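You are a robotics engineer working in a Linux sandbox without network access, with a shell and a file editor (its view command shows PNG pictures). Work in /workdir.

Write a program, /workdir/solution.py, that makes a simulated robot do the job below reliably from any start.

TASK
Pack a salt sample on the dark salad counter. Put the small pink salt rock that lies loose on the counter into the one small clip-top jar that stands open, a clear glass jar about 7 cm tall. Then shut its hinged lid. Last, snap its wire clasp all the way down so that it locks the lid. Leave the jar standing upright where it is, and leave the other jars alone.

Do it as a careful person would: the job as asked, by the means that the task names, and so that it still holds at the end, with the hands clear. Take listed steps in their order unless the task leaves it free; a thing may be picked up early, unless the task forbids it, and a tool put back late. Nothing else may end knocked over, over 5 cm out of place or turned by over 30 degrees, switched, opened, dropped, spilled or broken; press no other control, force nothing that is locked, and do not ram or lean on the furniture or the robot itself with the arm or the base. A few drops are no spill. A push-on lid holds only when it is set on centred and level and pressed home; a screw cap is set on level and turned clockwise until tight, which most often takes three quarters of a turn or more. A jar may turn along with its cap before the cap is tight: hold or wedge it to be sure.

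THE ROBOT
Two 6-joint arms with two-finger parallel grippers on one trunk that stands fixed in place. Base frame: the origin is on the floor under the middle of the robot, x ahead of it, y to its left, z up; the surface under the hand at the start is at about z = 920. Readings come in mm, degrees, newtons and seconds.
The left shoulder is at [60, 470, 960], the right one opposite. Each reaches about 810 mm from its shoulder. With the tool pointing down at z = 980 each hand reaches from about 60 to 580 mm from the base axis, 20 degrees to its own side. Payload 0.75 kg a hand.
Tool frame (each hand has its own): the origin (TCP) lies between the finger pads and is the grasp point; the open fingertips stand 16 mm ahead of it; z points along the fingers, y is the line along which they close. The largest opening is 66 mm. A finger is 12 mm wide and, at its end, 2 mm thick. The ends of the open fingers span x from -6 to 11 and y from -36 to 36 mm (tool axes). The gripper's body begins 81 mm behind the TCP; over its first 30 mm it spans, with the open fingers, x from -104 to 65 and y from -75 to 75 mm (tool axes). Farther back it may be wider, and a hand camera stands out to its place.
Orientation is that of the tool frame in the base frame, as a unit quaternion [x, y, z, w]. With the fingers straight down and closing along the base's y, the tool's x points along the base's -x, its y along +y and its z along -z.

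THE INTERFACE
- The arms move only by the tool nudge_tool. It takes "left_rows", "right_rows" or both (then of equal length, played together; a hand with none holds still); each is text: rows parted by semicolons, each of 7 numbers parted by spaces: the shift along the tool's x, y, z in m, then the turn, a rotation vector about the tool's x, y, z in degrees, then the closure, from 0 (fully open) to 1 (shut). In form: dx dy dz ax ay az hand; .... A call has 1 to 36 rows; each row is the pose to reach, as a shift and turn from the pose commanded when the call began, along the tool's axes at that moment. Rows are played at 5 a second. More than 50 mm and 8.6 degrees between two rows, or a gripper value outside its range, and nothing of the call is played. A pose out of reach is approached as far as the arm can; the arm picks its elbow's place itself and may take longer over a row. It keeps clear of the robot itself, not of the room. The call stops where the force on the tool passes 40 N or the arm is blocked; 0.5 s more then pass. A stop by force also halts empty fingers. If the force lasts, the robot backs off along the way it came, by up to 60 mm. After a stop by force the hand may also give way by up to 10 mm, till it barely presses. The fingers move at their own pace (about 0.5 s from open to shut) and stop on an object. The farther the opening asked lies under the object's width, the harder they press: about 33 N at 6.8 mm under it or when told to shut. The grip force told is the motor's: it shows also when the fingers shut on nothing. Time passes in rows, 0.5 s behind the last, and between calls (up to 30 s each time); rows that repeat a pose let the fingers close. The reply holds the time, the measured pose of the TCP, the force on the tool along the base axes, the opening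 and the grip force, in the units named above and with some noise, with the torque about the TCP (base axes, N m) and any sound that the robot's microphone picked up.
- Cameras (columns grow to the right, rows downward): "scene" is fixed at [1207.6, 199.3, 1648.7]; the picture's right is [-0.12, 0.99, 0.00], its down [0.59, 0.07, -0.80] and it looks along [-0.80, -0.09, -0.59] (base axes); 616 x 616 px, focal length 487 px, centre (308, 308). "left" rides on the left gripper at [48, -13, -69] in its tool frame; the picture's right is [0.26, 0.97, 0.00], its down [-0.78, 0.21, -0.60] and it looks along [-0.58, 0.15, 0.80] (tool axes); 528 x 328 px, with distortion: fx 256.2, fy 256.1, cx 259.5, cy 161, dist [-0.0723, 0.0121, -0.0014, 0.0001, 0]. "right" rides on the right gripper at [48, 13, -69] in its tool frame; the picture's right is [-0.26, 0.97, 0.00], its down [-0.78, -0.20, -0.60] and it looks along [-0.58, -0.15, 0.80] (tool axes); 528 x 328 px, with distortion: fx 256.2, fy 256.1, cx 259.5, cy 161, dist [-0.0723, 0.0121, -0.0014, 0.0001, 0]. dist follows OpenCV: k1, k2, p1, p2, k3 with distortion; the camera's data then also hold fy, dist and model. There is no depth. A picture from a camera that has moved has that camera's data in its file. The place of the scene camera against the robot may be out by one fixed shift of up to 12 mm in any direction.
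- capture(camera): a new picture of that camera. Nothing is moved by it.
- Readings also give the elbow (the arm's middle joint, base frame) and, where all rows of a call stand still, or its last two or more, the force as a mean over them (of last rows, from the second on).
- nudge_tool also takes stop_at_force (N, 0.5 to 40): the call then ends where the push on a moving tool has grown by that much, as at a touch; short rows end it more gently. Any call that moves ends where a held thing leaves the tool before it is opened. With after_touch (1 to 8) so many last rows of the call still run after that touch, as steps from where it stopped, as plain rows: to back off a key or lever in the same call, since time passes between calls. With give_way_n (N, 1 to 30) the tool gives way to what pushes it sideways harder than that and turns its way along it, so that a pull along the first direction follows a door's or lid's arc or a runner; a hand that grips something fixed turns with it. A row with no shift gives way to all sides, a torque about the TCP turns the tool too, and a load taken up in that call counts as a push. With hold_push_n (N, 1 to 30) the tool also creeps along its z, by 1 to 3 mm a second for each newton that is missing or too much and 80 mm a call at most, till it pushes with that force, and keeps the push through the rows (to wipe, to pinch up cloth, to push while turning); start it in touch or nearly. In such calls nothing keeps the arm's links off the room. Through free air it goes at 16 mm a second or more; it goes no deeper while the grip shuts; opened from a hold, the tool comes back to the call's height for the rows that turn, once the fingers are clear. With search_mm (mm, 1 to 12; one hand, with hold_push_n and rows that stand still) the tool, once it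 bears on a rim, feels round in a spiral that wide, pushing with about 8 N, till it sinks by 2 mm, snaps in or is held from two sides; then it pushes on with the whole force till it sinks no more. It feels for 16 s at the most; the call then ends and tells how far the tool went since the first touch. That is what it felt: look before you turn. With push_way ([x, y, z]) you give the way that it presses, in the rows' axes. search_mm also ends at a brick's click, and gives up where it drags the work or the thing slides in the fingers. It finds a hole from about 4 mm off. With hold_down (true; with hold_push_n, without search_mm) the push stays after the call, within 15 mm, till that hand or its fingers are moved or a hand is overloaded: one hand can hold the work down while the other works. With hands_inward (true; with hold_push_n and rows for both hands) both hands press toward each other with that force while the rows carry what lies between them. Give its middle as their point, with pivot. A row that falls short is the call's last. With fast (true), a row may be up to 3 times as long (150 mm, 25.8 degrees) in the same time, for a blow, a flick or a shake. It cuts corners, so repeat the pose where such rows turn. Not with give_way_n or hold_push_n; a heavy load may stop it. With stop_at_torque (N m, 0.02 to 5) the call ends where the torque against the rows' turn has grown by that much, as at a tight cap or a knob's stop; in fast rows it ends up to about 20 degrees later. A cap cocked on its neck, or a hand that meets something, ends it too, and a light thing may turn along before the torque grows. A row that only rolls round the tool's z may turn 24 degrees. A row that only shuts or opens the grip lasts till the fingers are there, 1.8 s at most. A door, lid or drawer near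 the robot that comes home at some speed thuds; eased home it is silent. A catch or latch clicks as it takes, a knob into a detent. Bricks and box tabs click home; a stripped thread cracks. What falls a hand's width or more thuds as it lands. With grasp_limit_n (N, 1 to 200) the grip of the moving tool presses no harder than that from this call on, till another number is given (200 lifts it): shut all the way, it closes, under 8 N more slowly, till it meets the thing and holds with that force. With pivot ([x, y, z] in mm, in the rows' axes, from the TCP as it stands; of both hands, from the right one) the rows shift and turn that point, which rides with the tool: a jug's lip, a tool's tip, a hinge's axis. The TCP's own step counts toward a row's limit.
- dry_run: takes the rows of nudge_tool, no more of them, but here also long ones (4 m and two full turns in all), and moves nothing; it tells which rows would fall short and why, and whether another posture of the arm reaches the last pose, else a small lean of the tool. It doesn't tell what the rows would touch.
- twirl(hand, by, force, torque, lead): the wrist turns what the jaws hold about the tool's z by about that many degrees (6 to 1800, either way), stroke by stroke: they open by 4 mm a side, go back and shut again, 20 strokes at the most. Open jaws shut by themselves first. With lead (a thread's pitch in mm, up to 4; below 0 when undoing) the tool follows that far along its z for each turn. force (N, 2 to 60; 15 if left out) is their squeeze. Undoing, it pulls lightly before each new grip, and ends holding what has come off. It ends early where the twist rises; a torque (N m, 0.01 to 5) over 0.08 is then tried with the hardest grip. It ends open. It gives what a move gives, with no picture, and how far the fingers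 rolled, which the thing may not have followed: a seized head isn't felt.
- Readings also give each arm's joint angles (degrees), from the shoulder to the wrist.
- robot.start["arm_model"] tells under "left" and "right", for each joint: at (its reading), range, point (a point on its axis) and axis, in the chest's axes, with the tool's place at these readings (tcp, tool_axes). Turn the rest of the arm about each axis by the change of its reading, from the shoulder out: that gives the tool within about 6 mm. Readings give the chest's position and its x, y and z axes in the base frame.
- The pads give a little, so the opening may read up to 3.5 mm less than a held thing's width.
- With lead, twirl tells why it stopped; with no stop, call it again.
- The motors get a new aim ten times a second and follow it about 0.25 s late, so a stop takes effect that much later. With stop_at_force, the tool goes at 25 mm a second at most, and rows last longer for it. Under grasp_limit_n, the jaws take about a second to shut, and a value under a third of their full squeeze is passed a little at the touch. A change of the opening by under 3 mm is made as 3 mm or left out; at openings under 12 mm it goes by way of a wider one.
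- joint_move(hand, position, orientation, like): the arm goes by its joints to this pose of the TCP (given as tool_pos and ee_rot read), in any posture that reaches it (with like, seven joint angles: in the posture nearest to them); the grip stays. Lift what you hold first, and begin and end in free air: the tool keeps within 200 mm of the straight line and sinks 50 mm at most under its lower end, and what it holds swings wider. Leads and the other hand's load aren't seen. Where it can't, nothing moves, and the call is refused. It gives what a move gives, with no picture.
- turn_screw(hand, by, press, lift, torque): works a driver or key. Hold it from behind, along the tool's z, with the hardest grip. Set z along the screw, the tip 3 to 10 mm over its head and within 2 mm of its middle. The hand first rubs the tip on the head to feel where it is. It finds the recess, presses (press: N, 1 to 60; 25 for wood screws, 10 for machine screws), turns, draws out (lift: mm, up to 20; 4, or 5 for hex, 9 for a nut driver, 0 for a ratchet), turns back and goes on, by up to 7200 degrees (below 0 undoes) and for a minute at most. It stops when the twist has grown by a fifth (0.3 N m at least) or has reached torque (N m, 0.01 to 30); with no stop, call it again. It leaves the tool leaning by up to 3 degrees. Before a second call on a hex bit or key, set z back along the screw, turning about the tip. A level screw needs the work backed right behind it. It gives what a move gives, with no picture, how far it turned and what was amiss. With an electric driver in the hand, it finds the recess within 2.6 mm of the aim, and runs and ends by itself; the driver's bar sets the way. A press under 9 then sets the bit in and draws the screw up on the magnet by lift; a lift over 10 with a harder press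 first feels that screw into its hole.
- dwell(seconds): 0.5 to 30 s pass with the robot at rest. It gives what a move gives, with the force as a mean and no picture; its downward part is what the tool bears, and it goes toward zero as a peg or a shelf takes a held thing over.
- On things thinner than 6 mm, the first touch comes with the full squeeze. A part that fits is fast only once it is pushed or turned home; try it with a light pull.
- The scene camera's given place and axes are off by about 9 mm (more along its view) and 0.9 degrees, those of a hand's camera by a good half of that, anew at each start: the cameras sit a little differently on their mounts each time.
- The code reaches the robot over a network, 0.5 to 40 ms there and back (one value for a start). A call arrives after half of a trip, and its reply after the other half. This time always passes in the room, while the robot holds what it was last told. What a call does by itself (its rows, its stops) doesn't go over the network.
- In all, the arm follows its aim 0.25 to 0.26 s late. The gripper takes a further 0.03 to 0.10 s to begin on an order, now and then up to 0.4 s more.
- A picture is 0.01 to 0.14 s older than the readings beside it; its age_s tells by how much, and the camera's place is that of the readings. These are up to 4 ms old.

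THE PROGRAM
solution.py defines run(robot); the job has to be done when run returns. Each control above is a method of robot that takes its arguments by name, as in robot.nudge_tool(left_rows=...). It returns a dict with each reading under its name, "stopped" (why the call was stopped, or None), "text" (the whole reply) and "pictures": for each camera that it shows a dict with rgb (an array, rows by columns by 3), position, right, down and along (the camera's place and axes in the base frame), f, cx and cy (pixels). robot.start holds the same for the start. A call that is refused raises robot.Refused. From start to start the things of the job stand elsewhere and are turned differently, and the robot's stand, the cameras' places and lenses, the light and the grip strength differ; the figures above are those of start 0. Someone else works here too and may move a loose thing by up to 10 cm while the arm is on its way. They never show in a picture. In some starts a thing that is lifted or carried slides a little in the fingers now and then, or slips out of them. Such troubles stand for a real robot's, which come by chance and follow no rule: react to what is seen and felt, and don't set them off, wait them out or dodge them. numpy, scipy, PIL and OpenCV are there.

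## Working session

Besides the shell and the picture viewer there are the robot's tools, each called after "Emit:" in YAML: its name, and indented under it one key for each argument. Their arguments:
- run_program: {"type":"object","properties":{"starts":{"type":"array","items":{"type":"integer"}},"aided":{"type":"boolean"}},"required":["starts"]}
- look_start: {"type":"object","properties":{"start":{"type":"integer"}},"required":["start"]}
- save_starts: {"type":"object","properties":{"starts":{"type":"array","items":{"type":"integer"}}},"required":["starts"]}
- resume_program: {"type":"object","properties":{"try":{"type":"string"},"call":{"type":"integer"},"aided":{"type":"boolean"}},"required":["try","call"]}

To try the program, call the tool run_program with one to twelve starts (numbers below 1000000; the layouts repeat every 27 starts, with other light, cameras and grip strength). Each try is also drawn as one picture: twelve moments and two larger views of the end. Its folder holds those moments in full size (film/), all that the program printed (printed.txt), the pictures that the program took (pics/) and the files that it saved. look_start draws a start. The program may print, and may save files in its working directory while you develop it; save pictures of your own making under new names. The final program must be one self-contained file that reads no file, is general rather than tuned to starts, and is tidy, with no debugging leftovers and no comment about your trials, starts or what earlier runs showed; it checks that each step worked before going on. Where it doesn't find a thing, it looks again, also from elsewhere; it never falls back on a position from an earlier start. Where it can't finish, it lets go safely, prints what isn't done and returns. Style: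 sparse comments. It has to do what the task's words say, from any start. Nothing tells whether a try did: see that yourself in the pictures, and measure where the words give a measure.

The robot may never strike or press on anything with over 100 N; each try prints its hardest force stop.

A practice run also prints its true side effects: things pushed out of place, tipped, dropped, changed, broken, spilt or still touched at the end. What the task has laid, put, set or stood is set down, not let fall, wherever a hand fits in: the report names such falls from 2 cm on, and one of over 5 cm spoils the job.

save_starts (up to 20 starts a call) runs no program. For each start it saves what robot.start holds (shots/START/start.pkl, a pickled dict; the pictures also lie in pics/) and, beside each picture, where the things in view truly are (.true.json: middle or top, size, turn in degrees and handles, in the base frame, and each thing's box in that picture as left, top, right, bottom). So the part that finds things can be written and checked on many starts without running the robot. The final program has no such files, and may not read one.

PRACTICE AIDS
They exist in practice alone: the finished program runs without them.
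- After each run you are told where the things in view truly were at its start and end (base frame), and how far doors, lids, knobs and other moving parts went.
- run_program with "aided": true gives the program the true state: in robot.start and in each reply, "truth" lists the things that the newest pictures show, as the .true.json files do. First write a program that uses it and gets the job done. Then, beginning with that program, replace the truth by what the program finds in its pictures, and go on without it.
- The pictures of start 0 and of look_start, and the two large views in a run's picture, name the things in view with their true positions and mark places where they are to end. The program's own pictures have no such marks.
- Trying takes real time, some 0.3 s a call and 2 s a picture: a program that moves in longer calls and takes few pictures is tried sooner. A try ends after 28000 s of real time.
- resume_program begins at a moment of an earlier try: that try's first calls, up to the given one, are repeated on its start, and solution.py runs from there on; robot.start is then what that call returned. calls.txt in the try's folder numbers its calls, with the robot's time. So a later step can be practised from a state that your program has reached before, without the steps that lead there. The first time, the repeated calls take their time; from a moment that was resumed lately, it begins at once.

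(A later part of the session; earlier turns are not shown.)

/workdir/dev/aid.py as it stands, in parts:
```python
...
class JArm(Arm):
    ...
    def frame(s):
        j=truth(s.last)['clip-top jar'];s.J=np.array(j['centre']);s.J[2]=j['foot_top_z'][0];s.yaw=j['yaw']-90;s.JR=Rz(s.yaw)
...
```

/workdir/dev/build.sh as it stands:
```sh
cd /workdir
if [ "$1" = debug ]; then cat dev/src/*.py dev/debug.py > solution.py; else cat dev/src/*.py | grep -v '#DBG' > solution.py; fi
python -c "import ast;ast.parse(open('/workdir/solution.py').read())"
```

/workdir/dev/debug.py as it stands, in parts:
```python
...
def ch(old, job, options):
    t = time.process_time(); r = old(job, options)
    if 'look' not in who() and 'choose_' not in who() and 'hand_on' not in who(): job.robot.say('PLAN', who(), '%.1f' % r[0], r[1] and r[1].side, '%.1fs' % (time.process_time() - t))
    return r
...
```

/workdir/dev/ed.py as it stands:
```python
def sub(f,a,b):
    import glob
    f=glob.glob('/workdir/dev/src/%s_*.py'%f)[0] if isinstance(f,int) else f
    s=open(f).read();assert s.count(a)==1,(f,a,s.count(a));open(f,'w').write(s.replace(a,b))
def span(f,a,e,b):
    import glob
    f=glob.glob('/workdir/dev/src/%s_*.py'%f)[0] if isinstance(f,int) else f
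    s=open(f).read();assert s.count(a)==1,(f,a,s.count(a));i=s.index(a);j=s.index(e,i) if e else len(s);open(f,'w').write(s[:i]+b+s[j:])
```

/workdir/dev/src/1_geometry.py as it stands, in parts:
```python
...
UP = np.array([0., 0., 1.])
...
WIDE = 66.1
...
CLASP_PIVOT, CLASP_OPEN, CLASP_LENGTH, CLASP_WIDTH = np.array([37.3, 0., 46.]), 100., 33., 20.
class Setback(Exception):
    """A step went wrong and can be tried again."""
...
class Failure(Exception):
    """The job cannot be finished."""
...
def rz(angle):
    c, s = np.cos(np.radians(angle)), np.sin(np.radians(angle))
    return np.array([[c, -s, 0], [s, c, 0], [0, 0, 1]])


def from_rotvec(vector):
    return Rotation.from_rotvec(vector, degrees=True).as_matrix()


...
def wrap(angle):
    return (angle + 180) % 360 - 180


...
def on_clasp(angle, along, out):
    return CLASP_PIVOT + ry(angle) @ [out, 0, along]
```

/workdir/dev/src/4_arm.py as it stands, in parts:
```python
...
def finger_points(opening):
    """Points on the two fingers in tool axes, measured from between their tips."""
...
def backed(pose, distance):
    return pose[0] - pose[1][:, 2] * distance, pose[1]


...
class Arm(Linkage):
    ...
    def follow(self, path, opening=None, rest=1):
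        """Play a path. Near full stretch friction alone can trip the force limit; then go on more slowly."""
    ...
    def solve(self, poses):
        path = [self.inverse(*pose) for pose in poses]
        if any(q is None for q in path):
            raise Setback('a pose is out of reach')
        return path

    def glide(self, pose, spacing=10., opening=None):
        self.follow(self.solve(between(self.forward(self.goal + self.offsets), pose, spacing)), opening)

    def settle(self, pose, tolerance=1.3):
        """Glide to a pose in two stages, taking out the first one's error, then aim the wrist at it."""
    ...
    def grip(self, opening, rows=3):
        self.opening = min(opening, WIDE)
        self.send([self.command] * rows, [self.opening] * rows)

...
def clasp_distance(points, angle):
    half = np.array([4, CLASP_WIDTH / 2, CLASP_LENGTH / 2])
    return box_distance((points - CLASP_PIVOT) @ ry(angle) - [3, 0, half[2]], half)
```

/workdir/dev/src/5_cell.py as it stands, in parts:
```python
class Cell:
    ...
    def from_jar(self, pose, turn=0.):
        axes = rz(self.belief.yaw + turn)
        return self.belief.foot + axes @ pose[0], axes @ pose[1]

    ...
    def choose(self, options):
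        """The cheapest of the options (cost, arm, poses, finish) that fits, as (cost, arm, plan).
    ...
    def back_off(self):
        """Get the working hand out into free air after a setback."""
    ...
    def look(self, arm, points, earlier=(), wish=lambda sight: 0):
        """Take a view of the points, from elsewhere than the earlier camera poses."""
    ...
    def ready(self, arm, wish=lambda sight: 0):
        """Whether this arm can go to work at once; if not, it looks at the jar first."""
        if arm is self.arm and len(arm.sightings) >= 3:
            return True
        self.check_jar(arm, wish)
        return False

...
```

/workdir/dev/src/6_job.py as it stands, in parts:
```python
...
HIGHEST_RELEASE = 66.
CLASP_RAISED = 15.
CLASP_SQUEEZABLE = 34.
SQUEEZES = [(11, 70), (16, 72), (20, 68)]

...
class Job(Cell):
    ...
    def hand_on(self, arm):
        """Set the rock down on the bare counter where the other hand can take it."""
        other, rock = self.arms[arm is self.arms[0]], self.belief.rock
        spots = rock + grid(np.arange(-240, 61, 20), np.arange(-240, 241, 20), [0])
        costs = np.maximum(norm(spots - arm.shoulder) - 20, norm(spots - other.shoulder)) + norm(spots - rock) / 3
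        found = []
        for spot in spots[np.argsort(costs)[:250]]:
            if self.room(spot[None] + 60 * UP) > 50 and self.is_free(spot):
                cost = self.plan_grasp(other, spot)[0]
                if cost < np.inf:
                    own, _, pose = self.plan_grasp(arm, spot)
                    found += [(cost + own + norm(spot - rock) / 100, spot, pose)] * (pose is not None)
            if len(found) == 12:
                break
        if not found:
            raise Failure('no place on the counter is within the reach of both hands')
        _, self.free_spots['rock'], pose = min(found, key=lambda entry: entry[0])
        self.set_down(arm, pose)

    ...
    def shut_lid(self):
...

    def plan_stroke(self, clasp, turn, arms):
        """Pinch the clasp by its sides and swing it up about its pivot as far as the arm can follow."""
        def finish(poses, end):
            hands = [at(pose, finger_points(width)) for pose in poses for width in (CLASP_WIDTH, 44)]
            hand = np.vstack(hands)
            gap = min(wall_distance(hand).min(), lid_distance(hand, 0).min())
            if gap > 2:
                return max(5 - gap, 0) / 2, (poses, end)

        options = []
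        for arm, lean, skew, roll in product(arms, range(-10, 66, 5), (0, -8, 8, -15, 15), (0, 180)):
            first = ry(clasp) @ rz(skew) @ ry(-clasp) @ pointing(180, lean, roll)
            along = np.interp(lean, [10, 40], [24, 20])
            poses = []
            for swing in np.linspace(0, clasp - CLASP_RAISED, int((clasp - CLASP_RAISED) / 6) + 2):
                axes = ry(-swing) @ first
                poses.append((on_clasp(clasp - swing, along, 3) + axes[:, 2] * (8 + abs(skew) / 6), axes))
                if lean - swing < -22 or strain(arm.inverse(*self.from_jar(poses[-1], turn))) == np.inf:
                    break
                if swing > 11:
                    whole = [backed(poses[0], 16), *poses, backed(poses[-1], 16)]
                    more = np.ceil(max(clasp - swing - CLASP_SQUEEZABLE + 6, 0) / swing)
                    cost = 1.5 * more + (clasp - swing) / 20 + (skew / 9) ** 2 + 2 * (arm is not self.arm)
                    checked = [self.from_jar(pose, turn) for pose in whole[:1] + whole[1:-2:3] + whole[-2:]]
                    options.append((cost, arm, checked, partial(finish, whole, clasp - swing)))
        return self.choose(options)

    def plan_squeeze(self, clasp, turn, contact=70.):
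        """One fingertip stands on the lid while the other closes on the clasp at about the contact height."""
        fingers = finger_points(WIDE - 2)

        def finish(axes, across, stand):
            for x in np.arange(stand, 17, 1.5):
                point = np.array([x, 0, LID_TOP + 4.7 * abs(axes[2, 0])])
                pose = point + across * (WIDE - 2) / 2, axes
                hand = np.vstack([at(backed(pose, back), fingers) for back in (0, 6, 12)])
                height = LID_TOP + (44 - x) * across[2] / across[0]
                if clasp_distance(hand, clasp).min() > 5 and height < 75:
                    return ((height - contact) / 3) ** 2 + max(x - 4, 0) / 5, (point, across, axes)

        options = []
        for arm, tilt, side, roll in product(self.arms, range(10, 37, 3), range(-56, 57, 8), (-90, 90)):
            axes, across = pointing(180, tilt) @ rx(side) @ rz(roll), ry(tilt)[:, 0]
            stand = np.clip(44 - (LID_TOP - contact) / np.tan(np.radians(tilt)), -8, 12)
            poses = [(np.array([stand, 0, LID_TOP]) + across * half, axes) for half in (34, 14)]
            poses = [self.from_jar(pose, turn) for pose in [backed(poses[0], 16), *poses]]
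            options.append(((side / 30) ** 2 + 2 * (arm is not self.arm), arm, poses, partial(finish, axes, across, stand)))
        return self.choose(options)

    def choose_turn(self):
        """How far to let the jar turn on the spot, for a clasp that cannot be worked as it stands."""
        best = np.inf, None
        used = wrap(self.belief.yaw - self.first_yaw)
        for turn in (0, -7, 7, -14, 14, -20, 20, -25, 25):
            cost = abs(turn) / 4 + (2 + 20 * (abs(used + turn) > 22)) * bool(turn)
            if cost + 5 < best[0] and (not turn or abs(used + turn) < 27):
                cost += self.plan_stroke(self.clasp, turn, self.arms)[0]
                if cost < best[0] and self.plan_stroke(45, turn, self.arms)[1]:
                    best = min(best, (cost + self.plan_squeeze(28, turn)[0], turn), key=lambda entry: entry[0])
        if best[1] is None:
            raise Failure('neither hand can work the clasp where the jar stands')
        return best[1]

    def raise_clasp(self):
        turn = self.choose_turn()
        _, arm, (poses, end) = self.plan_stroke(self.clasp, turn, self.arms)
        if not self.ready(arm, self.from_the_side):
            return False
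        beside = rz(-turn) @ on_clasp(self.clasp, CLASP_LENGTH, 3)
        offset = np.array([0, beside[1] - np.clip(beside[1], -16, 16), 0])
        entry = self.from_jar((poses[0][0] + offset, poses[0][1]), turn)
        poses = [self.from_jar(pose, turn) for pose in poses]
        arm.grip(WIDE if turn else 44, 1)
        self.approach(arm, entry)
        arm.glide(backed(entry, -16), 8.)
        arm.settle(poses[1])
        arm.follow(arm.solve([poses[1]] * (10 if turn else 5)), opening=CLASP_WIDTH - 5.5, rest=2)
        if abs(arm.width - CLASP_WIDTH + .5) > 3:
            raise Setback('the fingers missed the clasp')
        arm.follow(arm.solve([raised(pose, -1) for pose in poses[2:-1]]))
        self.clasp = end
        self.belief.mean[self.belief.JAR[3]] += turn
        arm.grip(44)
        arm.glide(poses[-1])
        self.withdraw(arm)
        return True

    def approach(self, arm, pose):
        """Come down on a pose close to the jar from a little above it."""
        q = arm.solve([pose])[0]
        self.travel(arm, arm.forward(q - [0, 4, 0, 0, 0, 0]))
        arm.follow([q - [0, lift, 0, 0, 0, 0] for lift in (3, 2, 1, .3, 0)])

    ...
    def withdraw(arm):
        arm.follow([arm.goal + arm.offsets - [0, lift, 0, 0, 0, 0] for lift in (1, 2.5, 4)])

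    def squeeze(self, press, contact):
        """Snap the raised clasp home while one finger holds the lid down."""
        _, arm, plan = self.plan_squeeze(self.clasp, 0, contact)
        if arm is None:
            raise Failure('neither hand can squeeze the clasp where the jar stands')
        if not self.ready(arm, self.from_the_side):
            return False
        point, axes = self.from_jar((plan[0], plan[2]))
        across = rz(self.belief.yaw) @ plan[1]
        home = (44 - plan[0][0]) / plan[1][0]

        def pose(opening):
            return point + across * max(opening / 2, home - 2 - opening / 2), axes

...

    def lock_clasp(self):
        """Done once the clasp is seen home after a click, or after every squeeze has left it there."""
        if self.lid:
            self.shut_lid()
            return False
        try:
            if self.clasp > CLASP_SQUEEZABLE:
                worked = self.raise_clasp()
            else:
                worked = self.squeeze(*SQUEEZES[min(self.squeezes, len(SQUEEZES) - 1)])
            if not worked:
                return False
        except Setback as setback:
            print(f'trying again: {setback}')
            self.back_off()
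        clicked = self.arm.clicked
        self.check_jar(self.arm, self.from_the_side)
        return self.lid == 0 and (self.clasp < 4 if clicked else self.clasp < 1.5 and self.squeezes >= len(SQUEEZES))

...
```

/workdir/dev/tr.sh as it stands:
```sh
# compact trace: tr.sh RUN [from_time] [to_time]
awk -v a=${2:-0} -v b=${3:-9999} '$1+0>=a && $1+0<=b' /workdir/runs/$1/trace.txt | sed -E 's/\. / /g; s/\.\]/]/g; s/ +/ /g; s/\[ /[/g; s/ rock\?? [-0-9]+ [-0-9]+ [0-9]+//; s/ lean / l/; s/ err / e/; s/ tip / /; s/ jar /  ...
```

Emit:
run_program:
  starts: [38,2,55,57,59,62,64]
  aided: true

```text
start 38: the program ran to its end; ended at 295 s after 159 calls; force stops 3, the hardest at 40 N; side effects: none; picture: runs/029_start38/film.png
truly, at the start (base frame, mm): small pink salt rock middle [539.0, 92.0, 925.0], turned 178.0 degrees; clip-top jar middle [460.0, -55.0, 946.0], turned 84.0 degrees; clip-top jar lid middle [400.0, -49.0, 1011.0], turned to 125.0 degrees (shut 0.0, open 125.0); clip-top jar clasp middle [517.0, -61.0, 948.0], turned to 100.0 degrees (shut 0.0, open 100.0); clump of cucumber slices middle [561.0, -458.0, 1011.0], turned -162.0 degrees; clump of cucumber slices middle [527.0, -495.0, 1011.0], turned -102.0 degrees; clump of cucumber slices middle [537.0, -474.0, 973.0], turned -129.0 degrees; big cork lid middle [576.0, -506.0, 1119.0], turned 84.0 degrees; clump of cucumber slices middle [556.0, -460.0, 935.0], turned -156.0 degrees
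truly, at the end (base frame, mm): small pink salt rock middle [469.0, -35.0, 930.0], turned 73.0 degrees; clip-top jar middle [464.0, -50.0, 946.0], turned 77.0 degrees; clip-top jar lid middle [464.0, -50.0, 989.0], turned to -0.0 degrees (shut 0.0, open 125.0); clip-top jar clasp middle [518.0, -62.0, 969.0], turned to 42.1 degrees (shut 0.0, open 100.0); big cork lid middle [576.0, -506.0, 1119.0], turned 84.0 degrees; clump of cucumber slices middle [527.0, -495.0, 1011.0], turned -102.0 degrees; clump of cucumber slices middle [561.0, -458.0, 1011.0], turned -162.0 degrees; clump of cucumber slices middle [542.0, -543.0, 1011.0], turned -42.0 degrees; clump of cucumber slices middle [537.0, -474.0, 973.0], turned -129.0 degrees; clump of cucumber slices middle [529.0, -523.0, 973.0], turned -69.0 degrees; clump of cucumber slices middle [526.0, -500.0, 935.0], turned -96.0 degrees; big pickle jar middle [576.0, -506.0, 1010.0], turned 84.0 degrees; clump of cucumber slices middle [584.0, -456.0, 973.0], turned 171.0 degrees; clump of cucumber slices middle [609.0, -469.0, 1011.0], turned 138.0 degrees; clump of cucumber slices middle [591.0, -553.0, 1011.0], turned 18.0 degrees; clump of cucumber slices middle [556.0, -460.0, 935.0], turned -156.0 degrees
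truly, parts that move: clip-top jar lid turns from 0 (shut) to 125 (open) degrees: 125 at the start, -0 to 125 on the way, -0 at the end; clip-top jar clasp turns from 0 (shut) to 100 (open) degrees: 100 at the start, 42.1 to 100 on the way, 42.1 at the end
Not finished, neither hand can work the clasp where the jar stands: the clasp is not locked, the hands are not clear.

start 2: the program ran to its end; ended at 238 s after 116 calls; force stops 0; side effects: none; picture: runs/029_start2/film.png
truly, at the start (base frame, mm): small pink salt rock middle [577.0, -9.0, 939.0], turned 179.0 degrees; clip-top jar middle [480.0, -112.0, 960.0], turned -64.0 degrees; clip-top jar lid middle [535.0, -86.0, 1025.0], turned to 125.0 degrees (shut 0.0, open 125.0); clip-top jar clasp middle [429.0, -137.0, 962.0], turned to 100.0 degrees (shut 0.0, open 100.0)
truly, at the end (base frame, mm): small pink salt rock middle [480.0, -99.0, 941.0], turned -97.0 degrees; clip-top jar middle [478.0, -112.0, 960.0], turned -66.0 degrees; clip-top jar lid middle [478.0, -112.0, 1003.0], turned to -0.0 degrees (shut 0.0, open 125.0); clip-top jar clasp middle [440.0, -129.0, 991.0], turned to 0.0 degrees (shut 0.0, open 100.0); clump of cucumber slices middle [589.0, -638.0, 1025.0], turned -162.0 degrees; big cork lid middle [604.0, -686.0, 1133.0], turned 84.0 degrees
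truly, parts that move: clip-top jar lid turns from 0 (shut) to 125 (open) degrees: 125 at the start, -0 to 125 on the way, -0 at the end; clip-top jar clasp turns from 0 (shut) to 100 (open) degrees: 100 at the start, -0 to 100 on the way, 0 at the end

start 55: the program ran to its end; ended at 204 s after 103 calls; force stops 0; side effects: none; picture: runs/029_start55/film.png
truly, at the start (base frame, mm): small pink salt rock middle [392.0, 222.0, 932.0], turned 143.0 degrees; clip-top jar middle [469.0, -21.0, 953.0], turned 2.0 degrees; clip-top jar lid middle [467.0, 40.0, 1018.0], turned to 125.0 degrees (shut 0.0, open 125.0); clip-top jar clasp middle [471.0, -78.0, 955.0], turned to 100.0 degrees (shut 0.0, open 100.0); clump of cucumber slices middle [407.0, -386.0, 1018.0], turned -159.0 degrees; big cork lid middle [425.0, -433.0, 1126.0], turned 87.0 degrees; clump of cucumber slices middle [375.0, -425.0, 1018.0], turned -99.0 degrees; clump of cucumber slices middle [384.0, -404.0, 980.0], turned -126.0 degrees; clump of cucumber slices middle [430.0, -383.0, 980.0], turned 174.0 degrees; clump of cucumber slices middle [456.0, -394.0, 1018.0], turned 141.0 degrees; clump of cucumber slices middle [402.0, -389.0, 942.0], turned -153.0 degrees; big pickle jar middle [425.0, -433.0, 1017.0], turned 87.0 degrees; clump of cucumber slices middle [375.0, -430.0, 942.0], turned -93.0 degrees; clump of cucumber slices middle [379.0, -453.0, 980.0], turned -66.0 degrees; clump of cucumber slices middle [393.0, -472.0, 1018.0], turned -39.0 degrees; clump of cucumber slices middle [474.0, -441.0, 1018.0], turned 81.0 degrees
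truly, at the end (base frame, mm): small pink salt rock middle [470.0, -40.0, 937.0], turned -82.0 degrees; clip-top jar middle [466.0, -25.0, 953.0], turned -1.0 degrees; clip-top jar lid middle [466.0, -25.0, 996.0], turned to -0.0 degrees (shut 0.0, open 125.0); clip-top jar clasp middle [465.0, -67.0, 984.0], turned to 0.0 degrees (shut 0.0, open 100.0); big cork lid middle [425.0, -433.0, 1126.0], turned 87.0 degrees; clump of cucumber slices middle [375.0, -425.0, 1018.0], turned -99.0 degrees; clump of cucumber slices middle [393.0, -472.0, 1018.0], turned -39.0 degrees; clump of cucumber slices middle [407.0, -386.0, 1018.0], turned -159.0 degrees; clump of cucumber slices middle [379.0, -453.0, 980.0], turned -66.0 degrees; clump of cucumber slices middle [384.0, -404.0, 980.0], turned -126.0 degrees; clump of cucumber slices middle [442.0, -480.0, 1018.0], turned 21.0 degrees; big pickle jar middle [425.0, -433.0, 1017.0], turned 87.0 degrees; clump of cucumber slices middle [456.0, -394.0, 1018.0], turned 141.0 degrees; clump of cucumber slices middle [419.0, -483.0, 980.0], turned -6.0 degrees; clump of cucumber slices middle [430.0, -383.0, 980.0], turned 174.0 degrees; clump of cucumber slices middle [375.0, -430.0, 942.0], turned -93.0 degrees
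truly, parts that move: clip-top jar lid turns from 0 (shut) to 125 (open) degrees: 125 at the start, -0 to 125 on the way, -0 at the end; clip-top jar clasp turns from 0 (shut) to 100 (open) degrees: 100 at the start, 0 to 100 on the way, 0 at the end

start 57: the program ran to its end; ended at 159 s after 89 calls; force stops 0; side effects: none; picture: runs/029_start57/film.png
truly, at the start (base frame, mm): small pink salt rock middle [628.0, -366.0, 935.0], turned -108.0 degrees; clip-top jar middle [512.0, -418.0, 956.0], turned -131.0 degrees; clip-top jar lid middle [558.0, -458.0, 1021.0], turned to 125.0 degrees (shut 0.0, open 125.0); clip-top jar clasp middle [469.0, -380.0, 958.0], turned to 100.0 degrees (shut 0.0, open 100.0)
truly, at the end (base frame, mm): small pink salt rock middle [510.0, -413.0, 940.0], turned -140.0 degrees; clip-top jar middle [513.0, -418.0, 956.0], turned -130.0 degrees; clip-top jar lid middle [513.0, -418.0, 999.0], turned to -0.0 degrees (shut 0.0, open 125.0); clip-top jar clasp middle [481.0, -391.0, 987.0], turned to 0.0 degrees (shut 0.0, open 100.0)
truly, parts that move: clip-top jar lid turns from 0 (shut) to 125 (open) degrees: 125 at the start, -0 to 125 on the way, -0 at the end; clip-top jar clasp turns from 0 (shut) to 100 (open) degrees: 100 at the start, -0 to 100 on the way, 0 at the end

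start 59: the program ran to its end; ended at 290 s after 139 calls; force stops 0; side effects: none; picture: runs/029_start59/film.png
truly, at the start (base frame, mm): small pink salt rock middle [585.0, 369.0, 935.0], turned 172.0 degrees; clip-top jar middle [512.0, -20.0, 957.0], turned -5.0 degrees; clip-top jar lid middle [517.0, 41.0, 1022.0], turned to 125.0 degrees (shut 0.0, open 125.0); clip-top jar clasp middle [506.0, -77.0, 959.0], turned to 100.0 degrees (shut 0.0, open 100.0); clump of cucumber slices middle [551.0, -389.0, 1022.0], turned -38.0 degrees; clump of cucumber slices middle [532.0, -343.0, 1022.0], turned -98.0 degrees; big cork lid middle [582.0, -349.0, 1130.0], turned 88.0 degrees; clump of cucumber slices middle [537.0, -371.0, 984.0], turned -65.0 degrees; clump of cucumber slices middle [541.0, -321.0, 984.0], turned -125.0 degrees; clump of cucumber slices middle [578.0, -399.0, 984.0], turned -5.0 degrees; clump of cucumber slices middle [532.0, -348.0, 946.0], turned -92.0 degrees; clump of cucumber slices middle [601.0, -396.0, 1022.0], turned 22.0 degrees; clump of cucumber slices middle [556.0, -392.0, 946.0], turned -32.0 degrees; big pickle jar middle [582.0, -349.0, 1021.0], turned 88.0 degrees; clump of cucumber slices middle [558.0, -305.0, 946.0], turned -152.0 degrees; clump of cucumber slices middle [631.0, -356.0, 1022.0], turned 82.0 degrees
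truly, at the end (base frame, mm): small pink salt rock middle [514.0, -11.0, 940.0], turned -114.0 degrees; clip-top jar middle [510.0, -21.0, 957.0], turned -6.0 degrees; clip-top jar lid middle [510.0, -21.0, 999.0], turned to -0.0 degrees (shut 0.0, open 125.0); clip-top jar clasp middle [505.0, -63.0, 988.0], turned to 0.0 degrees (shut 0.0, open 100.0); big cork lid middle [582.0, -349.0, 1130.0], turned 88.0 degrees; clump of cucumber slices middle [532.0, -343.0, 1022.0], turned -98.0 degrees; clump of cucumber slices middle [551.0, -389.0, 1022.0], turned -38.0 degrees; clump of cucumber slices middle [537.0, -371.0, 984.0], turned -65.0 degrees; clump of cucumber slices middle [541.0, -321.0, 984.0], turned -125.0 degrees; clump of cucumber slices middle [563.0, -303.0, 1022.0], turned -158.0 degrees; clump of cucumber slices middle [601.0, -396.0, 1022.0], turned 22.0 degrees; clump of cucumber slices middle [532.0, -348.0, 946.0], turned -92.0 degrees; clump of cucumber slices middle [578.0, -399.0, 984.0], turned -5.0 degrees; big pickle jar middle [582.0, -349.0, 1021.0], turned 88.0 degrees; clump of cucumber slices middle [556.0, -392.0, 946.0], turned -32.0 degrees; clump of cucumber slices middle [612.0, -310.0, 1022.0], turned 142.0 degrees
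truly, parts that move: clip-top jar lid turns from 0 (shut) to 125 (open) degrees: 125 at the start, -0 to 125 on the way, -0 at the end; clip-top jar clasp turns from 0 (shut) to 100 (open) degrees: 100 at the start, -0 to 100 on the way, 0 at the end

start 62: the program ran to its end; ended at 206 s after 101 calls; force stops 0; side effects: none; picture: runs/029_start62/film.png
truly, at the start (base frame, mm): small pink salt rock middle [493.0, 199.0, 941.0], turned 71.0 degrees; clip-top jar middle [515.0, 18.0, 962.0], turned -162.0 degrees; clip-top jar lid middle [533.0, -40.0, 1027.0], turned to 125.0 degrees (shut 0.0, open 125.0); clip-top jar clasp middle [498.0, 73.0, 964.0], turned to 100.0 degrees (shut 0.0, open 100.0); clump of cucumber slices middle [559.0, -359.0, 1027.0], turned -100.0 degrees; clump of cucumber slices middle [577.0, -406.0, 1027.0], turned -40.0 degrees; clump of cucumber slices middle [563.0, -387.0, 989.0], turned -67.0 degrees; big cork lid middle [609.0, -367.0, 1135.0], turned 86.0 degrees; clump of cucumber slices middle [568.0, -338.0, 989.0], turned -127.0 degrees; clump of cucumber slices middle [559.0, -364.0, 951.0], turned -94.0 degrees; clump of cucumber slices middle [603.0, -417.0, 989.0], turned -7.0 degrees; clump of cucumber slices middle [591.0, -320.0, 1027.0], turned -160.0 degrees; clump of cucumber slices middle [581.0, -409.0, 951.0], turned -34.0 degrees; clump of cucumber slices middle [626.0, -414.0, 1027.0], turned 20.0 degrees; big pickle jar middle [609.0, -367.0, 1026.0], turned 86.0 degrees; clump of cucumber slices middle [586.0, -323.0, 951.0], turned -154.0 degrees
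truly, at the end (base frame, mm): small pink salt rock middle [522.0, 12.0, 946.0], turned 157.0 degrees; clip-top jar middle [513.0, 20.0, 962.0], turned -162.0 degrees; clip-top jar lid middle [513.0, 20.0, 1005.0], turned to -0.0 degrees (shut 0.0, open 125.0); clip-top jar clasp middle [500.0, 60.0, 993.0], turned to 0.0 degrees (shut 0.0, open 100.0); big cork lid middle [609.0, -367.0, 1135.0], turned 86.0 degrees; clump of cucumber slices middle [559.0, -359.0, 1027.0], turned -100.0 degrees; clump of cucumber slices middle [577.0, -406.0, 1027.0], turned -40.0 degrees; clump of cucumber slices middle [563.0, -387.0, 989.0], turned -67.0 degrees; clump of cucumber slices middle [568.0, -338.0, 989.0], turned -127.0 degrees; clump of cucumber slices middle [591.0, -320.0, 1027.0], turned -160.0 degrees; clump of cucumber slices middle [559.0, -364.0, 951.0], turned -94.0 degrees; clump of cucumber slices middle [603.0, -417.0, 989.0], turned -7.0 degrees; clump of cucumber slices middle [626.0, -414.0, 1027.0], turned 20.0 degrees; big pickle jar middle [609.0, -367.0, 1026.0], turned 86.0 degrees; clump of cucumber slices middle [581.0, -409.0, 951.0], turned -34.0 degrees; clump of cucumber slices middle [586.0, -323.0, 951.0], turned -154.0 degrees
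truly, parts that move: clip-top jar lid turns from 0 (shut) to 125 (open) degrees: 125 at the start, -0 to 125 on the way, -0 at the end; clip-top jar clasp turns from 0 (shut) to 100 (open) degrees: 100 at the start, -0 to 100 on the way, 0 at the end

start 64: the program ran to its end; ended at 236 s after 119 calls; force stops 0; side effects: none; picture: runs/029_start64/film.png
truly, at the start (base frame, mm): small pink salt rock middle [486.0, 116.0, 932.0], turned 115.0 degrees; clip-top jar middle [427.0, -78.0, 954.0], turned 170.0 degrees; clip-top jar lid middle [417.0, -138.0, 1019.0], turned to 125.0 degrees (shut 0.0, open 125.0); clip-top jar clasp middle [437.0, -21.0, 956.0], turned to 100.0 degrees (shut 0.0, open 100.0)
truly, at the end (base frame, mm): small pink salt rock middle [432.0, -90.0, 935.0], turned -141.0 degrees; clip-top jar middle [429.0, -86.0, 954.0], turned 172.0 degrees; clip-top jar lid middle [429.0, -86.0, 997.0], turned to -0.0 degrees (shut 0.0, open 125.0); clip-top jar clasp middle [435.0, -44.0, 985.0], turned to 0.0 degrees (shut 0.0, open 100.0); big cork lid middle [546.0, -552.0, 1127.0], turned 86.0 degrees; clump of cucumber slices middle [497.0, -543.0, 1019.0], turned -100.0 degrees; clump of cucumber slices middle [530.0, -505.0, 1019.0], turned -160.0 degrees; clump of cucumber slices middle [507.0, -522.0, 981.0], turned -127.0 degrees; clump of cucumber slices middle [500.0, -572.0, 981.0], turned -67.0 degrees; big pickle jar middle [546.0, -552.0, 1018.0], turned 86.0 degrees; clump of cucumber slices middle [553.0, -503.0, 981.0], turned 173.0 degrees; clump of cucumber slices middle [579.0, -514.0, 1019.0], turned 140.0 degrees; clump of cucumber slices middle [497.0, -549.0, 943.0], turned -94.0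 degrees; clump of cucumber slices middle [525.0, -507.0, 943.0], turned -154.0 degrees; clump of cucumber slices middle [596.0, -561.0, 1019.0], turned 80.0 degrees; clump of cucumber slices middle [518.0, -594.0, 943.0], turned -34.0 degrees
truly, parts that move: clip-top jar lid turns from 0 (shut) to 125 (open) degrees: 125 at the start, -0 to 125 on the way, -0 at the end; clip-top jar clasp turns from 0 (shut) to 100 (open) degrees: 100 at the start, -0 to 100 on the way, 0 at the end
```

```bash
cd /workdir; sh dev/tr.sh 029_start38 135 300 | grep -E "SEE|PLAN|lock_clasp/raise|STOP" | cut -c1-150; echo; sh dev/tr.sh 029_start59 0 300 | grep -E "SEE|PLAN|hand_on|set_down" | cut -c1-110 | head -40
```

```text
149.5 r lock_clasp/raise_clasp 12 e[-1 -2 2] [56 -20 30] l16 F [-14 -10 -5] w 19.8 g 33.0 | 459 -58 948 y-26 t0 lid 0 cl 100.0 
151.1 r lock_clasp/raise_clasp 5 e[1 -2 0] [63 -21 38] l23 F [24 21 6] w 19.8 g 33.2 | 461 -57 946 y-26 t0 lid 0 cl 76.9 
160.3 SEE True 0.53 [0.5 -0.3 -0.5 -0.2 -0.3 -0.6] 0.5 [457.5 -53 913.7] yaw -25.0 lid 0 cl 75.7 | jar 461 -57 946 y-26 t0 lid 0 cl 76.9
160.3 PLAN raise_clasp/plan_stroke 9.8 right 0.0s
176.4 r lock_clasp/raise_clasp 7 e[2 0 -4] [64 4 34] l16 F [-15 -14 0] w 18.9 g 20.3 | 461 -57 946 y-26 t0 lid 0 cl 76.7 
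177.8 r lock_clasp/raise_clasp 4 e[3 2 -3] [65 6 42] l25 F [24 22 3] w 18.7 g 19.0 | 460 -54 947 y-26 t2 lid 0 cl 66.5 
186.8 SEE True 0.54 [-0.1 2.1 -0.8 0 -0.2 -0.2] 0.5 [457.2 -51.6 913.6] yaw -25.1 lid 0 cl 65.6 | jar 461 -55 946 y-26 t0 lid 0 cl 66.6
186.8 PLAN raise_clasp/plan_stroke 9.8 right 0.0s
200.5 r lock_clasp/raise_clasp 7 e[-1 1 -2] [60 3 41] l15 F [0 -1 6] w 19.8 g 32.5 | 461 -56 946 y-25 t0 lid 0 cl 67.8 
201.8 r lock_clasp/raise_clasp 4 e[0 2 1] [60 4 50] l25 F [21 21 7] w 19.8 g 32.9 | 461 -55 948 y-25 t3 lid 0 cl 56.2 
210.8 SEE True 0.57 [1.2 1 -0.5 -0.2 -0.2 3.6] 0.8 [458.3 -50.9 913.6] yaw -21.6 lid 0 cl 57.0 | jar 462 -55 946 y-23 t0 lid 0 cl 56.2
210.8 PLAN raise_clasp/plan_stroke 8.0 right 0.0s
227.1 r lock_clasp/raise_clasp 12 e[2 0 -4] [62 -4 43] l14 F [-12 -10 1] w 19.5 g 30.7 | 462 -56 946 y-28 t0 lid 0 cl 58.8 
228.4 r lock_clasp/raise_clasp 4 e[5 1 -2] [62 -2 49] l24 F [25 24 5] w 19.5 g 30.6 | 463 -55 947 y-27 t2 lid 0 cl 51.4 
237.4 SEE True 0.57 [1.9 -1 -0.6 -0.2 -0.2 3.8] 0.9 [460 -52.3 913.6] yaw -24.9 lid 0 cl 52.3 | jar 464 -56 946 y-26 t0 lid 0 cl 51.3
237.4 PLAN raise_clasp/plan_stroke 8.3 right 0.0s
251.0 r lock_clasp/raise_clasp 7 e[0 1 -4] [59 3 44] l13 F [10 10 7] w 19.7 g 28.5 | 464 -56 946 y-26 t0 lid 0 cl 51.9 
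252.3 r lock_clasp/raise_clasp 4 e[-2 2 1] [55 3 54] l24 F [22 23 6] w 19.8 g 29.6 | 462 -55 949 y-26 t5 lid 0 cl 42.8 
261.4 SEE True 0.56 [-1.4 4.1 -0.2 -0.3 -0.2 6.7] 1.4 [458.6 -48.4 913.6] yaw -18.4 lid 0 cl 42.8 | jar 463 -52 946 y-19 t0 lid 0 cl 42.8
261.4 PLAN raise_clasp/plan_stroke 8.4 right 0.0s
276.8 r lock_clasp/raise_clasp 12 e[2 2 -6] [58 -3 45] l15 F [1 1 3] w 19.5 g 29.5 | 463 -53 946 y-24 t0 lid 0 cl 44.3 
278.0 r lock_clasp/raise_clasp 3 e[0 4 1] [55 -1 56] l23 F [23 25 6] w 19.5 g 29.9 | 461 -51 949 y-23 t7 lid 0 cl 42.1 
287.0 SEE True 0.56 [1.3 1.9 -0.7 -0.1 -0.2 12.2] 2.0 [459.8 -46.9 913.6] yaw -14.1 lid 0 cl 38.7 | jar 464 -50 946 y-13 t0 lid 0 cl 42.1

 11.4 SEE True 0.67 [0.9 -33.9 -2.3 3.1 -2.9 0.1] 2.0 [517.8 -18.1 918.6] yaw -91.5 lid 125 cl 100.0 | jar 512
 21.2 SEE True 0.52 [2 -5.9 2.2 -0.6 -0.8 -1.2] 2.1 [516.5 -18.1 919.3] yaw -93.4 lid 125 cl 95.6 | jar 512 -2
 26.9 SEE True 0.55 [-1.4 -1 -0.2 -0.2 0.3 0.1] 1.0 [516.6 -18.9 919.7] yaw -93.5 lid 125 cl 99.3 | jar 512 -2
 32.1 SEE rock True ['1.50'] [-17.4 -51.5] [592.8 370.6 934.5] h 14.5 | 512 -20 957 y-95 t0 lid 125 cl 100.0
 32.1 PLAN pick/plan_grasp 0.8 left 0.0s
 36.1 SEE rock True ['1.39'] [7 -1.5] [588.7 375.6 938.7] h 17.1 | 512 -20 957 y-95 t0 lid 125 cl 100.0
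 46.1 PLAN put_in/plan_release inf None 0.7s
 54.8 l set_down/travel 22 e[0 -1 0] [-182 -160 64] l0 F [13 -14 4] w 25.4 g 30.0 | 512 -20 957 y-95 t0 lid 12
 57.4 l set_down/glide 10 e[-1 -1 0] [-182 -161 13] l0 F [2 -1 5] w 25.4 g 30.3 | 512 -20 957 y-95 t0 lid 125 
 59.9 l hand_on/set_down 6 e[-1 -2 -1] [-181 -161 11] l0 F [-2 1 3] w 53.4 g 0.0 | 512 -20 957 y-95 t0 lid 125
 61.9 l set_down/glide 7 e[-1 -2 1] [-181 -161 64] l0 F [1 -1 -8] w 53.4 g 0.0 | 512 -20 957 y-95 t0 lid 125 c
 65.2 SEE rock True ['1.52'] [41.3 -27.4] [370.6 173.6 935.9] h 14.1 | 512 -20 957 y-95 t0 lid 125 cl 100.0
 65.2 PLAN pick/plan_grasp 0.1 left 0.0s
 68.7 SEE rock True ['1.43'] [1.3 0.6] [369.8 173.2 936.2] h 14.3 | 512 -20 957 y-95 t0 lid 125 cl 100.0
 77.5 PLAN put_in/plan_release inf None 0.7s
 81.6 l set_down/travel 10 e[-1 0 1] [-38 -192 62] l0 F [-12 22 -8] w 25.4 g 30.7 | 512 -20 957 y-95 t0 lid 12
 84.1 l set_down/glide 10 e[-1 -1 2] [-37 -192 12] l1 F [2 -2 6] w 25.4 g 30.1 | 512 -20 957 y-95 t0 lid 125 c
 86.7 l hand_on/set_down 6 e[-2 0 -2] [-38 -193 8] l0 F [-10 18 -4] w 54.2 g 0.1 | 512 -20 957 y-95 t0 lid 125
 88.6 l set_down/glide 7 e[-1 -1 -1] [-37 -192 60] l0 F [-9 15 -6] w 54.2 g 0.1 | 512 -20 957 y-95 t0 lid 125 
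 92.3 SEE rock True ['1.56'] [22.6 -29 ] [326.7 33.1 936.1] h 14.2 | 512 -20 957 y-95 t0 lid 125 cl 100.0
106.6 SEE True 0.65 [-1.7 -18.9 -4 -1.1 0.3 -4 ] 2.1 [514.5 -19.6 921 ] yaw -94.1 lid 125 cl 100.0 | jar 512 -
113.7 SEE True 0.65 [0.1 0 -1 0 -0.4 -1.2] 1.2 [514.3 -19.6 920.7] yaw -94.4 lid 125 cl 99.2 | jar 512 -20 957
119.2 SEE True 0.65 [0.5 1.6 -0.9 -0.1 0.1 0.1] 1.0 [514.5 -19.3 920.5] yaw -94.5 lid 125 cl 100.0 | jar 512 -
122.7 SEE rock True ['1.49'] [1.7 0.3] [324 29.8 933.8] h 13.4 | 512 -20 957 y-95 t0 lid 125 cl 100.0
122.7 PLAN pick/plan_grasp 0.7 right 0.0s
124.6 SEE rock True ['1.47'] [1 -0.5] [324.5 29.7 933.7] h 13.4 | 512 -20 957 y-95 t0 lid 125 cl 100.0
133.8 PLAN put_in/plan_release 5.1 right 0.4s
138.9 SEE confirm True 0.63 share 0.45 [1.9 2.3 -0.2 -0.3 -0.1 0 ] 1.5
155.4 SEE True 0.62 [-0.6 -1.4 -0.2 -0.1 -0.5 -0.6] 0.7 [515.5 -18.8 920.2] yaw -95.0 lid 125 cl 100.0 | jar 5
155.4 PLAN shut_lid/plan_lid 5.3 left 0.2s
169.0 SEE True 0.60 [-0.3 -0.1 0 0.2 -0.1 0.4] 0.2 [515.3 -18.9 920.2] yaw -94.6 lid 125 cl 99.7 | jar 512 -20
169.0 PLAN shut_lid/plan_lid 3.2 left 0.2s
187.8 SEE True 0.60 [0.2 0.4 -1.1 0.1 0 -0.3] 0.6 [514.9 -18.4 920.2] yaw -94.9 lid 0 cl 99.2 | jar 512 -20 95
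187.8 PLAN raise_clasp/plan_stroke 10.3 right 0.1s
201.8 SEE True 0.57 [0.5 -0.2 -0.4 -0.3 -0.1 -0.2] 0.5 [515.1 -18.7 920.1] yaw -95.1 lid 0 cl 99.5 | jar 512 -
201.8 PLAN raise_clasp/plan_stroke 8.7 right 0.1s
229.0 SEE True 0.54 [-0.8 -1.6 -0.3 -0.5 0.1 -0.3] 0.7 [514.2 -20.3 920.3] yaw -95.4 lid 0 cl 60.9 | jar 510 -
229.0 PLAN raise_clasp/plan_stroke 4.8 right 0.1s
254.2 SEE True 0.52 [-0.5 -1.6 0.1 -0.4 -0.2 -0.2] 0.7 [513.7 -21.9 920.5] yaw -95.5 lid 0 cl 27.9 | jar 510 -
254.2 PLAN squeeze/plan_squeeze 1.1 right 0.1s
```

```bash
cd /workdir && grep -n "def on_clasp" -A4 dev/src/*.py && PYTHONPATH=dev python - <<'E'
from ed import *
sub(6,'''CLASP_RAISED = 15.
CLASP_SQUEEZABLE = 34.
''','''CLASP_RAISED, CLASP_SQUEEZABLE, CLASP_CATCHABLE = 15., 34., 58.
''')
sub(6,'''        fingers = finger_points(WIDE - 2)

        def finish(axes, across, stand):
            for x in np.arange(stand, 17, 1.5):
''','''        fingers = finger_points(WIDE - 2)

        def finish(axes, across, stand):
            for x in np.arange(stand, 20, 1.5):
''')
sub(6,'''                if clasp_distance(hand, clasp).min() > 5 and height < 75:
''','''                overlap = (on_clasp(clasp, CLASP_LENGTH, 3) - point) @ np.cross(across, [0, 1, 0])
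                if clasp_distance(hand, clasp).min() > 5 and height < 75 and overlap > 2 + clasp / 12:
''')
span(6,'''    def choose_turn(self):''','''    def approach(self''','''    def choose_turn(self):
        """The cost of stroking the clasp, and how far to let the jar turn on the spot to bring it within reach."""
        best = np.inf, 0
        used = wrap(self.belief.yaw - self.first_yaw)
        for turn in (0, -7, 7, -14, 14, -20, 20, -25, 25):
            cost = abs(turn) / 4 + (2 + 20 * (abs(used + turn) > 22)) * bool(turn)
            if cost + 5 < best[0] and (not turn or abs(used + turn) < 27):
                cost += self.plan_stroke(self.clasp, turn)[0]
                if cost < best[0] and self.plan_stroke(min(self.clasp, CLASP_CATCHABLE), turn)[1]:
                    best = min(best, (cost + self.plan_squeeze(28, turn)[0], turn))
        return best

    def stroke(self, turn):
        _, arm, (poses, swing) = self.plan_stroke(self.clasp, turn)
        if not self.ready(arm, self.from_the_side):
            return False
        beside = (rz(-turn) @ on_clasp(self.clasp, CLASP_LENGTH, 3))[1]
        offset = beside - np.clip(beside, -16, 16)
        entry = self.from_jar((poses[0][0] + [0, offset, 0], poses[0][1]), turn)
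        pinch = self.from_jar(poses[1], turn)
        arm.grip(WIDE if turn else 44, 1)
        self.approach(arm, entry)
        if offset:
            arm.glide(backed(entry, -10), 8.)
        arm.settle(pinch)
        arm.follow(arm.solve([pinch] * (10 if turn else 5)), opening=CLASP_WIDTH - 5.5, rest=2)
        if abs(arm.width - CLASP_WIDTH + .5) > 3:
            raise Setback('the fingers missed the clasp')
        self.belief.mean[self.belief.JAR[3]] += turn
        (pivot, frame), (tip, axes) = self.from_jar((CLASP_PIVOT, np.eye(3))), arm.pose
        turns = [from_rotvec(-angle * frame[:, 1]) for angle in np.linspace(0, swing, int(swing / 6) + 2)[1:]]
        arc = [(pivot + turned @ (tip - pivot) - UP, turned @ axes) for turned in turns]
        arm.goal, arm.bias = arm.reading, np.zeros(6)
        arm.follow(arm.solve(arc))
        self.clasp -= swing
        arm.grip(44)
        arm.glide(self.from_jar(poses[-1]))
        self.withdraw(arm)
        return True

''')
sub(6,'def plan_stroke(self, clasp, turn, arms):','def plan_stroke(self, clasp, turn):')
sub(6,'for arm, lean, skew, roll in product(arms, range','for arm, lean, skew, roll in product(self.arms, range')
sub(6,'''        def finish(poses, end):''','''        def finish(poses, swing):''')
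sub(6,'''(poses, end)

''','''(poses, swing)

''')
sub(6,'partial(finish, whole, clasp - swing)','partial(finish, whole, swing)')
sub(6,'''    def squeeze(self, press, contact):
        """Snap the raised clasp home while one finger holds the lid down."""
        _, arm, plan = self.plan_squeeze(self.clasp, 0, contact)
        if arm is None:
            raise Failure('neither hand can squeeze the clasp where the jar stands')
''','''    def squeeze(self, arm, plan, press):
        """Snap the raised clasp home while one finger holds the lid down."""
''')
span(6,'''    def lock_clasp(self):''','''        except Setback as setback:
            print(f'trying again: {setback}')
            self.back_off()
        clicked''','''    def work_clasp(self):
        """Make a stroke or a squeeze, whichever promises more; False where the arm first had to look."""
        press, contact = SQUEEZES[min(self.squeezes, len(SQUEEZES) - 1)]
        cost, arm, plan = self.plan_squeeze(self.clasp, 0, contact) if self.clasp < CLASP_CATCHABLE else self.choose([])
        if self.clasp > CLASP_SQUEEZABLE or arm is None:
            stroking, turn = self.choose_turn()
            if stroking < cost + .4 * (self.clasp - CLASP_SQUEEZABLE):
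                return self.stroke(turn)
        if arm is None:
            raise Setback('neither hand can work the clasp where the jar stands')
        return self.squeeze(arm, plan, press)

    def lock_clasp(self):
        """Done once the clasp is seen home after a click, or after every squeeze has left it there."""
        if self.lid:
            self.shut_lid()
            return False
        try:
            if not self.work_clasp():
                return False
''')
sub(6,'np.arange(-240, 61, 20), np.arange(-240, 241, 20)','np.arange(-300, 61, 20), np.arange(-500, 501, 20)')
E
grep -n "plan_stroke\|choose_turn" dev/*.py | head; sed -n '/def lock_clasp/,/def work(/p' dev/src/6_job.py; sed -i "s/'choose_' not in who()/'choose_' not in who() and 'work_clasp' != who().split('\/')[-1]/" dev/debug.py; sh dev/build.sh debug; cat dev/t_plan.py
```

```text
dev/src/1_geometry.py:107:def on_clasp(angle, along, out):
dev/src/1_geometry.py-108-    return CLASP_PIVOT + ry(angle) @ [out, 0, along]
dev/src/1_geometry.py-109-
dev/src/1_geometry.py-110-
dev/t_plan.py:13:            tu=J.choose_turn();c,a,(p,e)=J.plan_stroke(J.clasp,tu,J.arms);J.arm=a;B.mean[15]+=tu;J.clasp=e;o+=' | %s%s %.1f l%.0f s%.0f>%.0f'%(a.side[0],' T%d'%tu if tu else '',c,lean_of(p[0][1]),np.degrees(np.arccos(min(1,abs(p[0][1][1,1])))),e)
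    def lock_clasp(self):
        """Done once the clasp is seen home after a click, or after every squeeze has left it there."""
        if self.lid:
            self.shut_lid()
            return False
        try:
            if not self.work_clasp():
                return False
        except Setback as setback:
            print(f'trying again: {setback}')
            self.back_off()
        clicked = self.arm.clicked
        self.check_jar(self.arm, self.from_the_side)
        return self.lid == 0 and (self.clasp < 4 if clicked else self.clasp < 1.5 and self.squeezes >= len(SQUEEZES))

    def work(self):
import glob,pickle,json,time,sys
for f in sorted(glob.glob('/workdir/dev/src/*.py')):exec(open(f).read())
class R:
    class Refused(Exception):pass
for s in map(int,sys.argv[1:]) if sys.argv[1:] else list(range(27))+[35,38,39,41,47]:
    R.start=pickle.load(open(f'/workdir/shots/{s}/start.pkl','rb'));T={t['name']:t for t in json.load(open(f'/workdir/shots/{s}/pics/000_scene.true.json'))['things']}
    J=Job(R);B=J.belief;j=T['clip-top jar'];B.expect_jar(j['centre'],j['yaw']-90,1);B.mean[14]=j['foot_top_z'][0];B.expect_rock(T['small pink salt rock']['centre'],1);J.free_spots=dict(jar=B.foot,rock=B.rock);t=time.time();o=''
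    a=J.arm=J.choose_rock_arm();g=J.plan_grasp(a,B.rock);r=J.plan_release(a,26)
    o+='%s grasp %.1f l%.0f rel %s'%(a.side[0],g[0],lean_of(g[2][1]),'%.1f l%.0f z%.0f'%(r[0],lean_of(r[2][1]),r[2][0][2]) if r[1] else 'RELAY');t1=time.time()
    del J.free_spots['rock'];c,a,p=J.plan_lid();o+=' | lid %s %.1f l%.0f'%(a.side[0],c,lean_of(p[0][1])) if a else ' | NO LID';J.arm=a;J.lid=0;J.first_yaw=B.yaw;t2=time.time()
    try:
        while J.clasp>CLASP_SQUEEZABLE:
            tu=J.choose_turn();c,a,(p,e)=J.plan_stroke(J.clasp,tu,J.arms);J.arm=a;B.mean[15]+=tu;J.clasp=e;o+=' | %s%s %.1f l%.0f s%.0f>%.0f'%(a.side[0],' T%d'%tu if tu else '',c,lean_of(p[0][1]),np.degrees(np.arccos(min(1,abs(p[0][1][1,1])))),e)
        c,a,p=J.plan_squeeze(J.clasp,0);o+=' | sq %s %.1f x%.0f t%.0f l%.0f'%(a.side[0],c,p[0][0],np.degrees(np.arcsin(-p[1][2])),lean_of(p[2])) if a else ' | NO SQ'
    except Failure as f:o+=' FAIL'
    print(s,o,'(%.0f %.0f %.0fs)'%(t1-t,t2-t1,time.time()-t2),flush=True)
```

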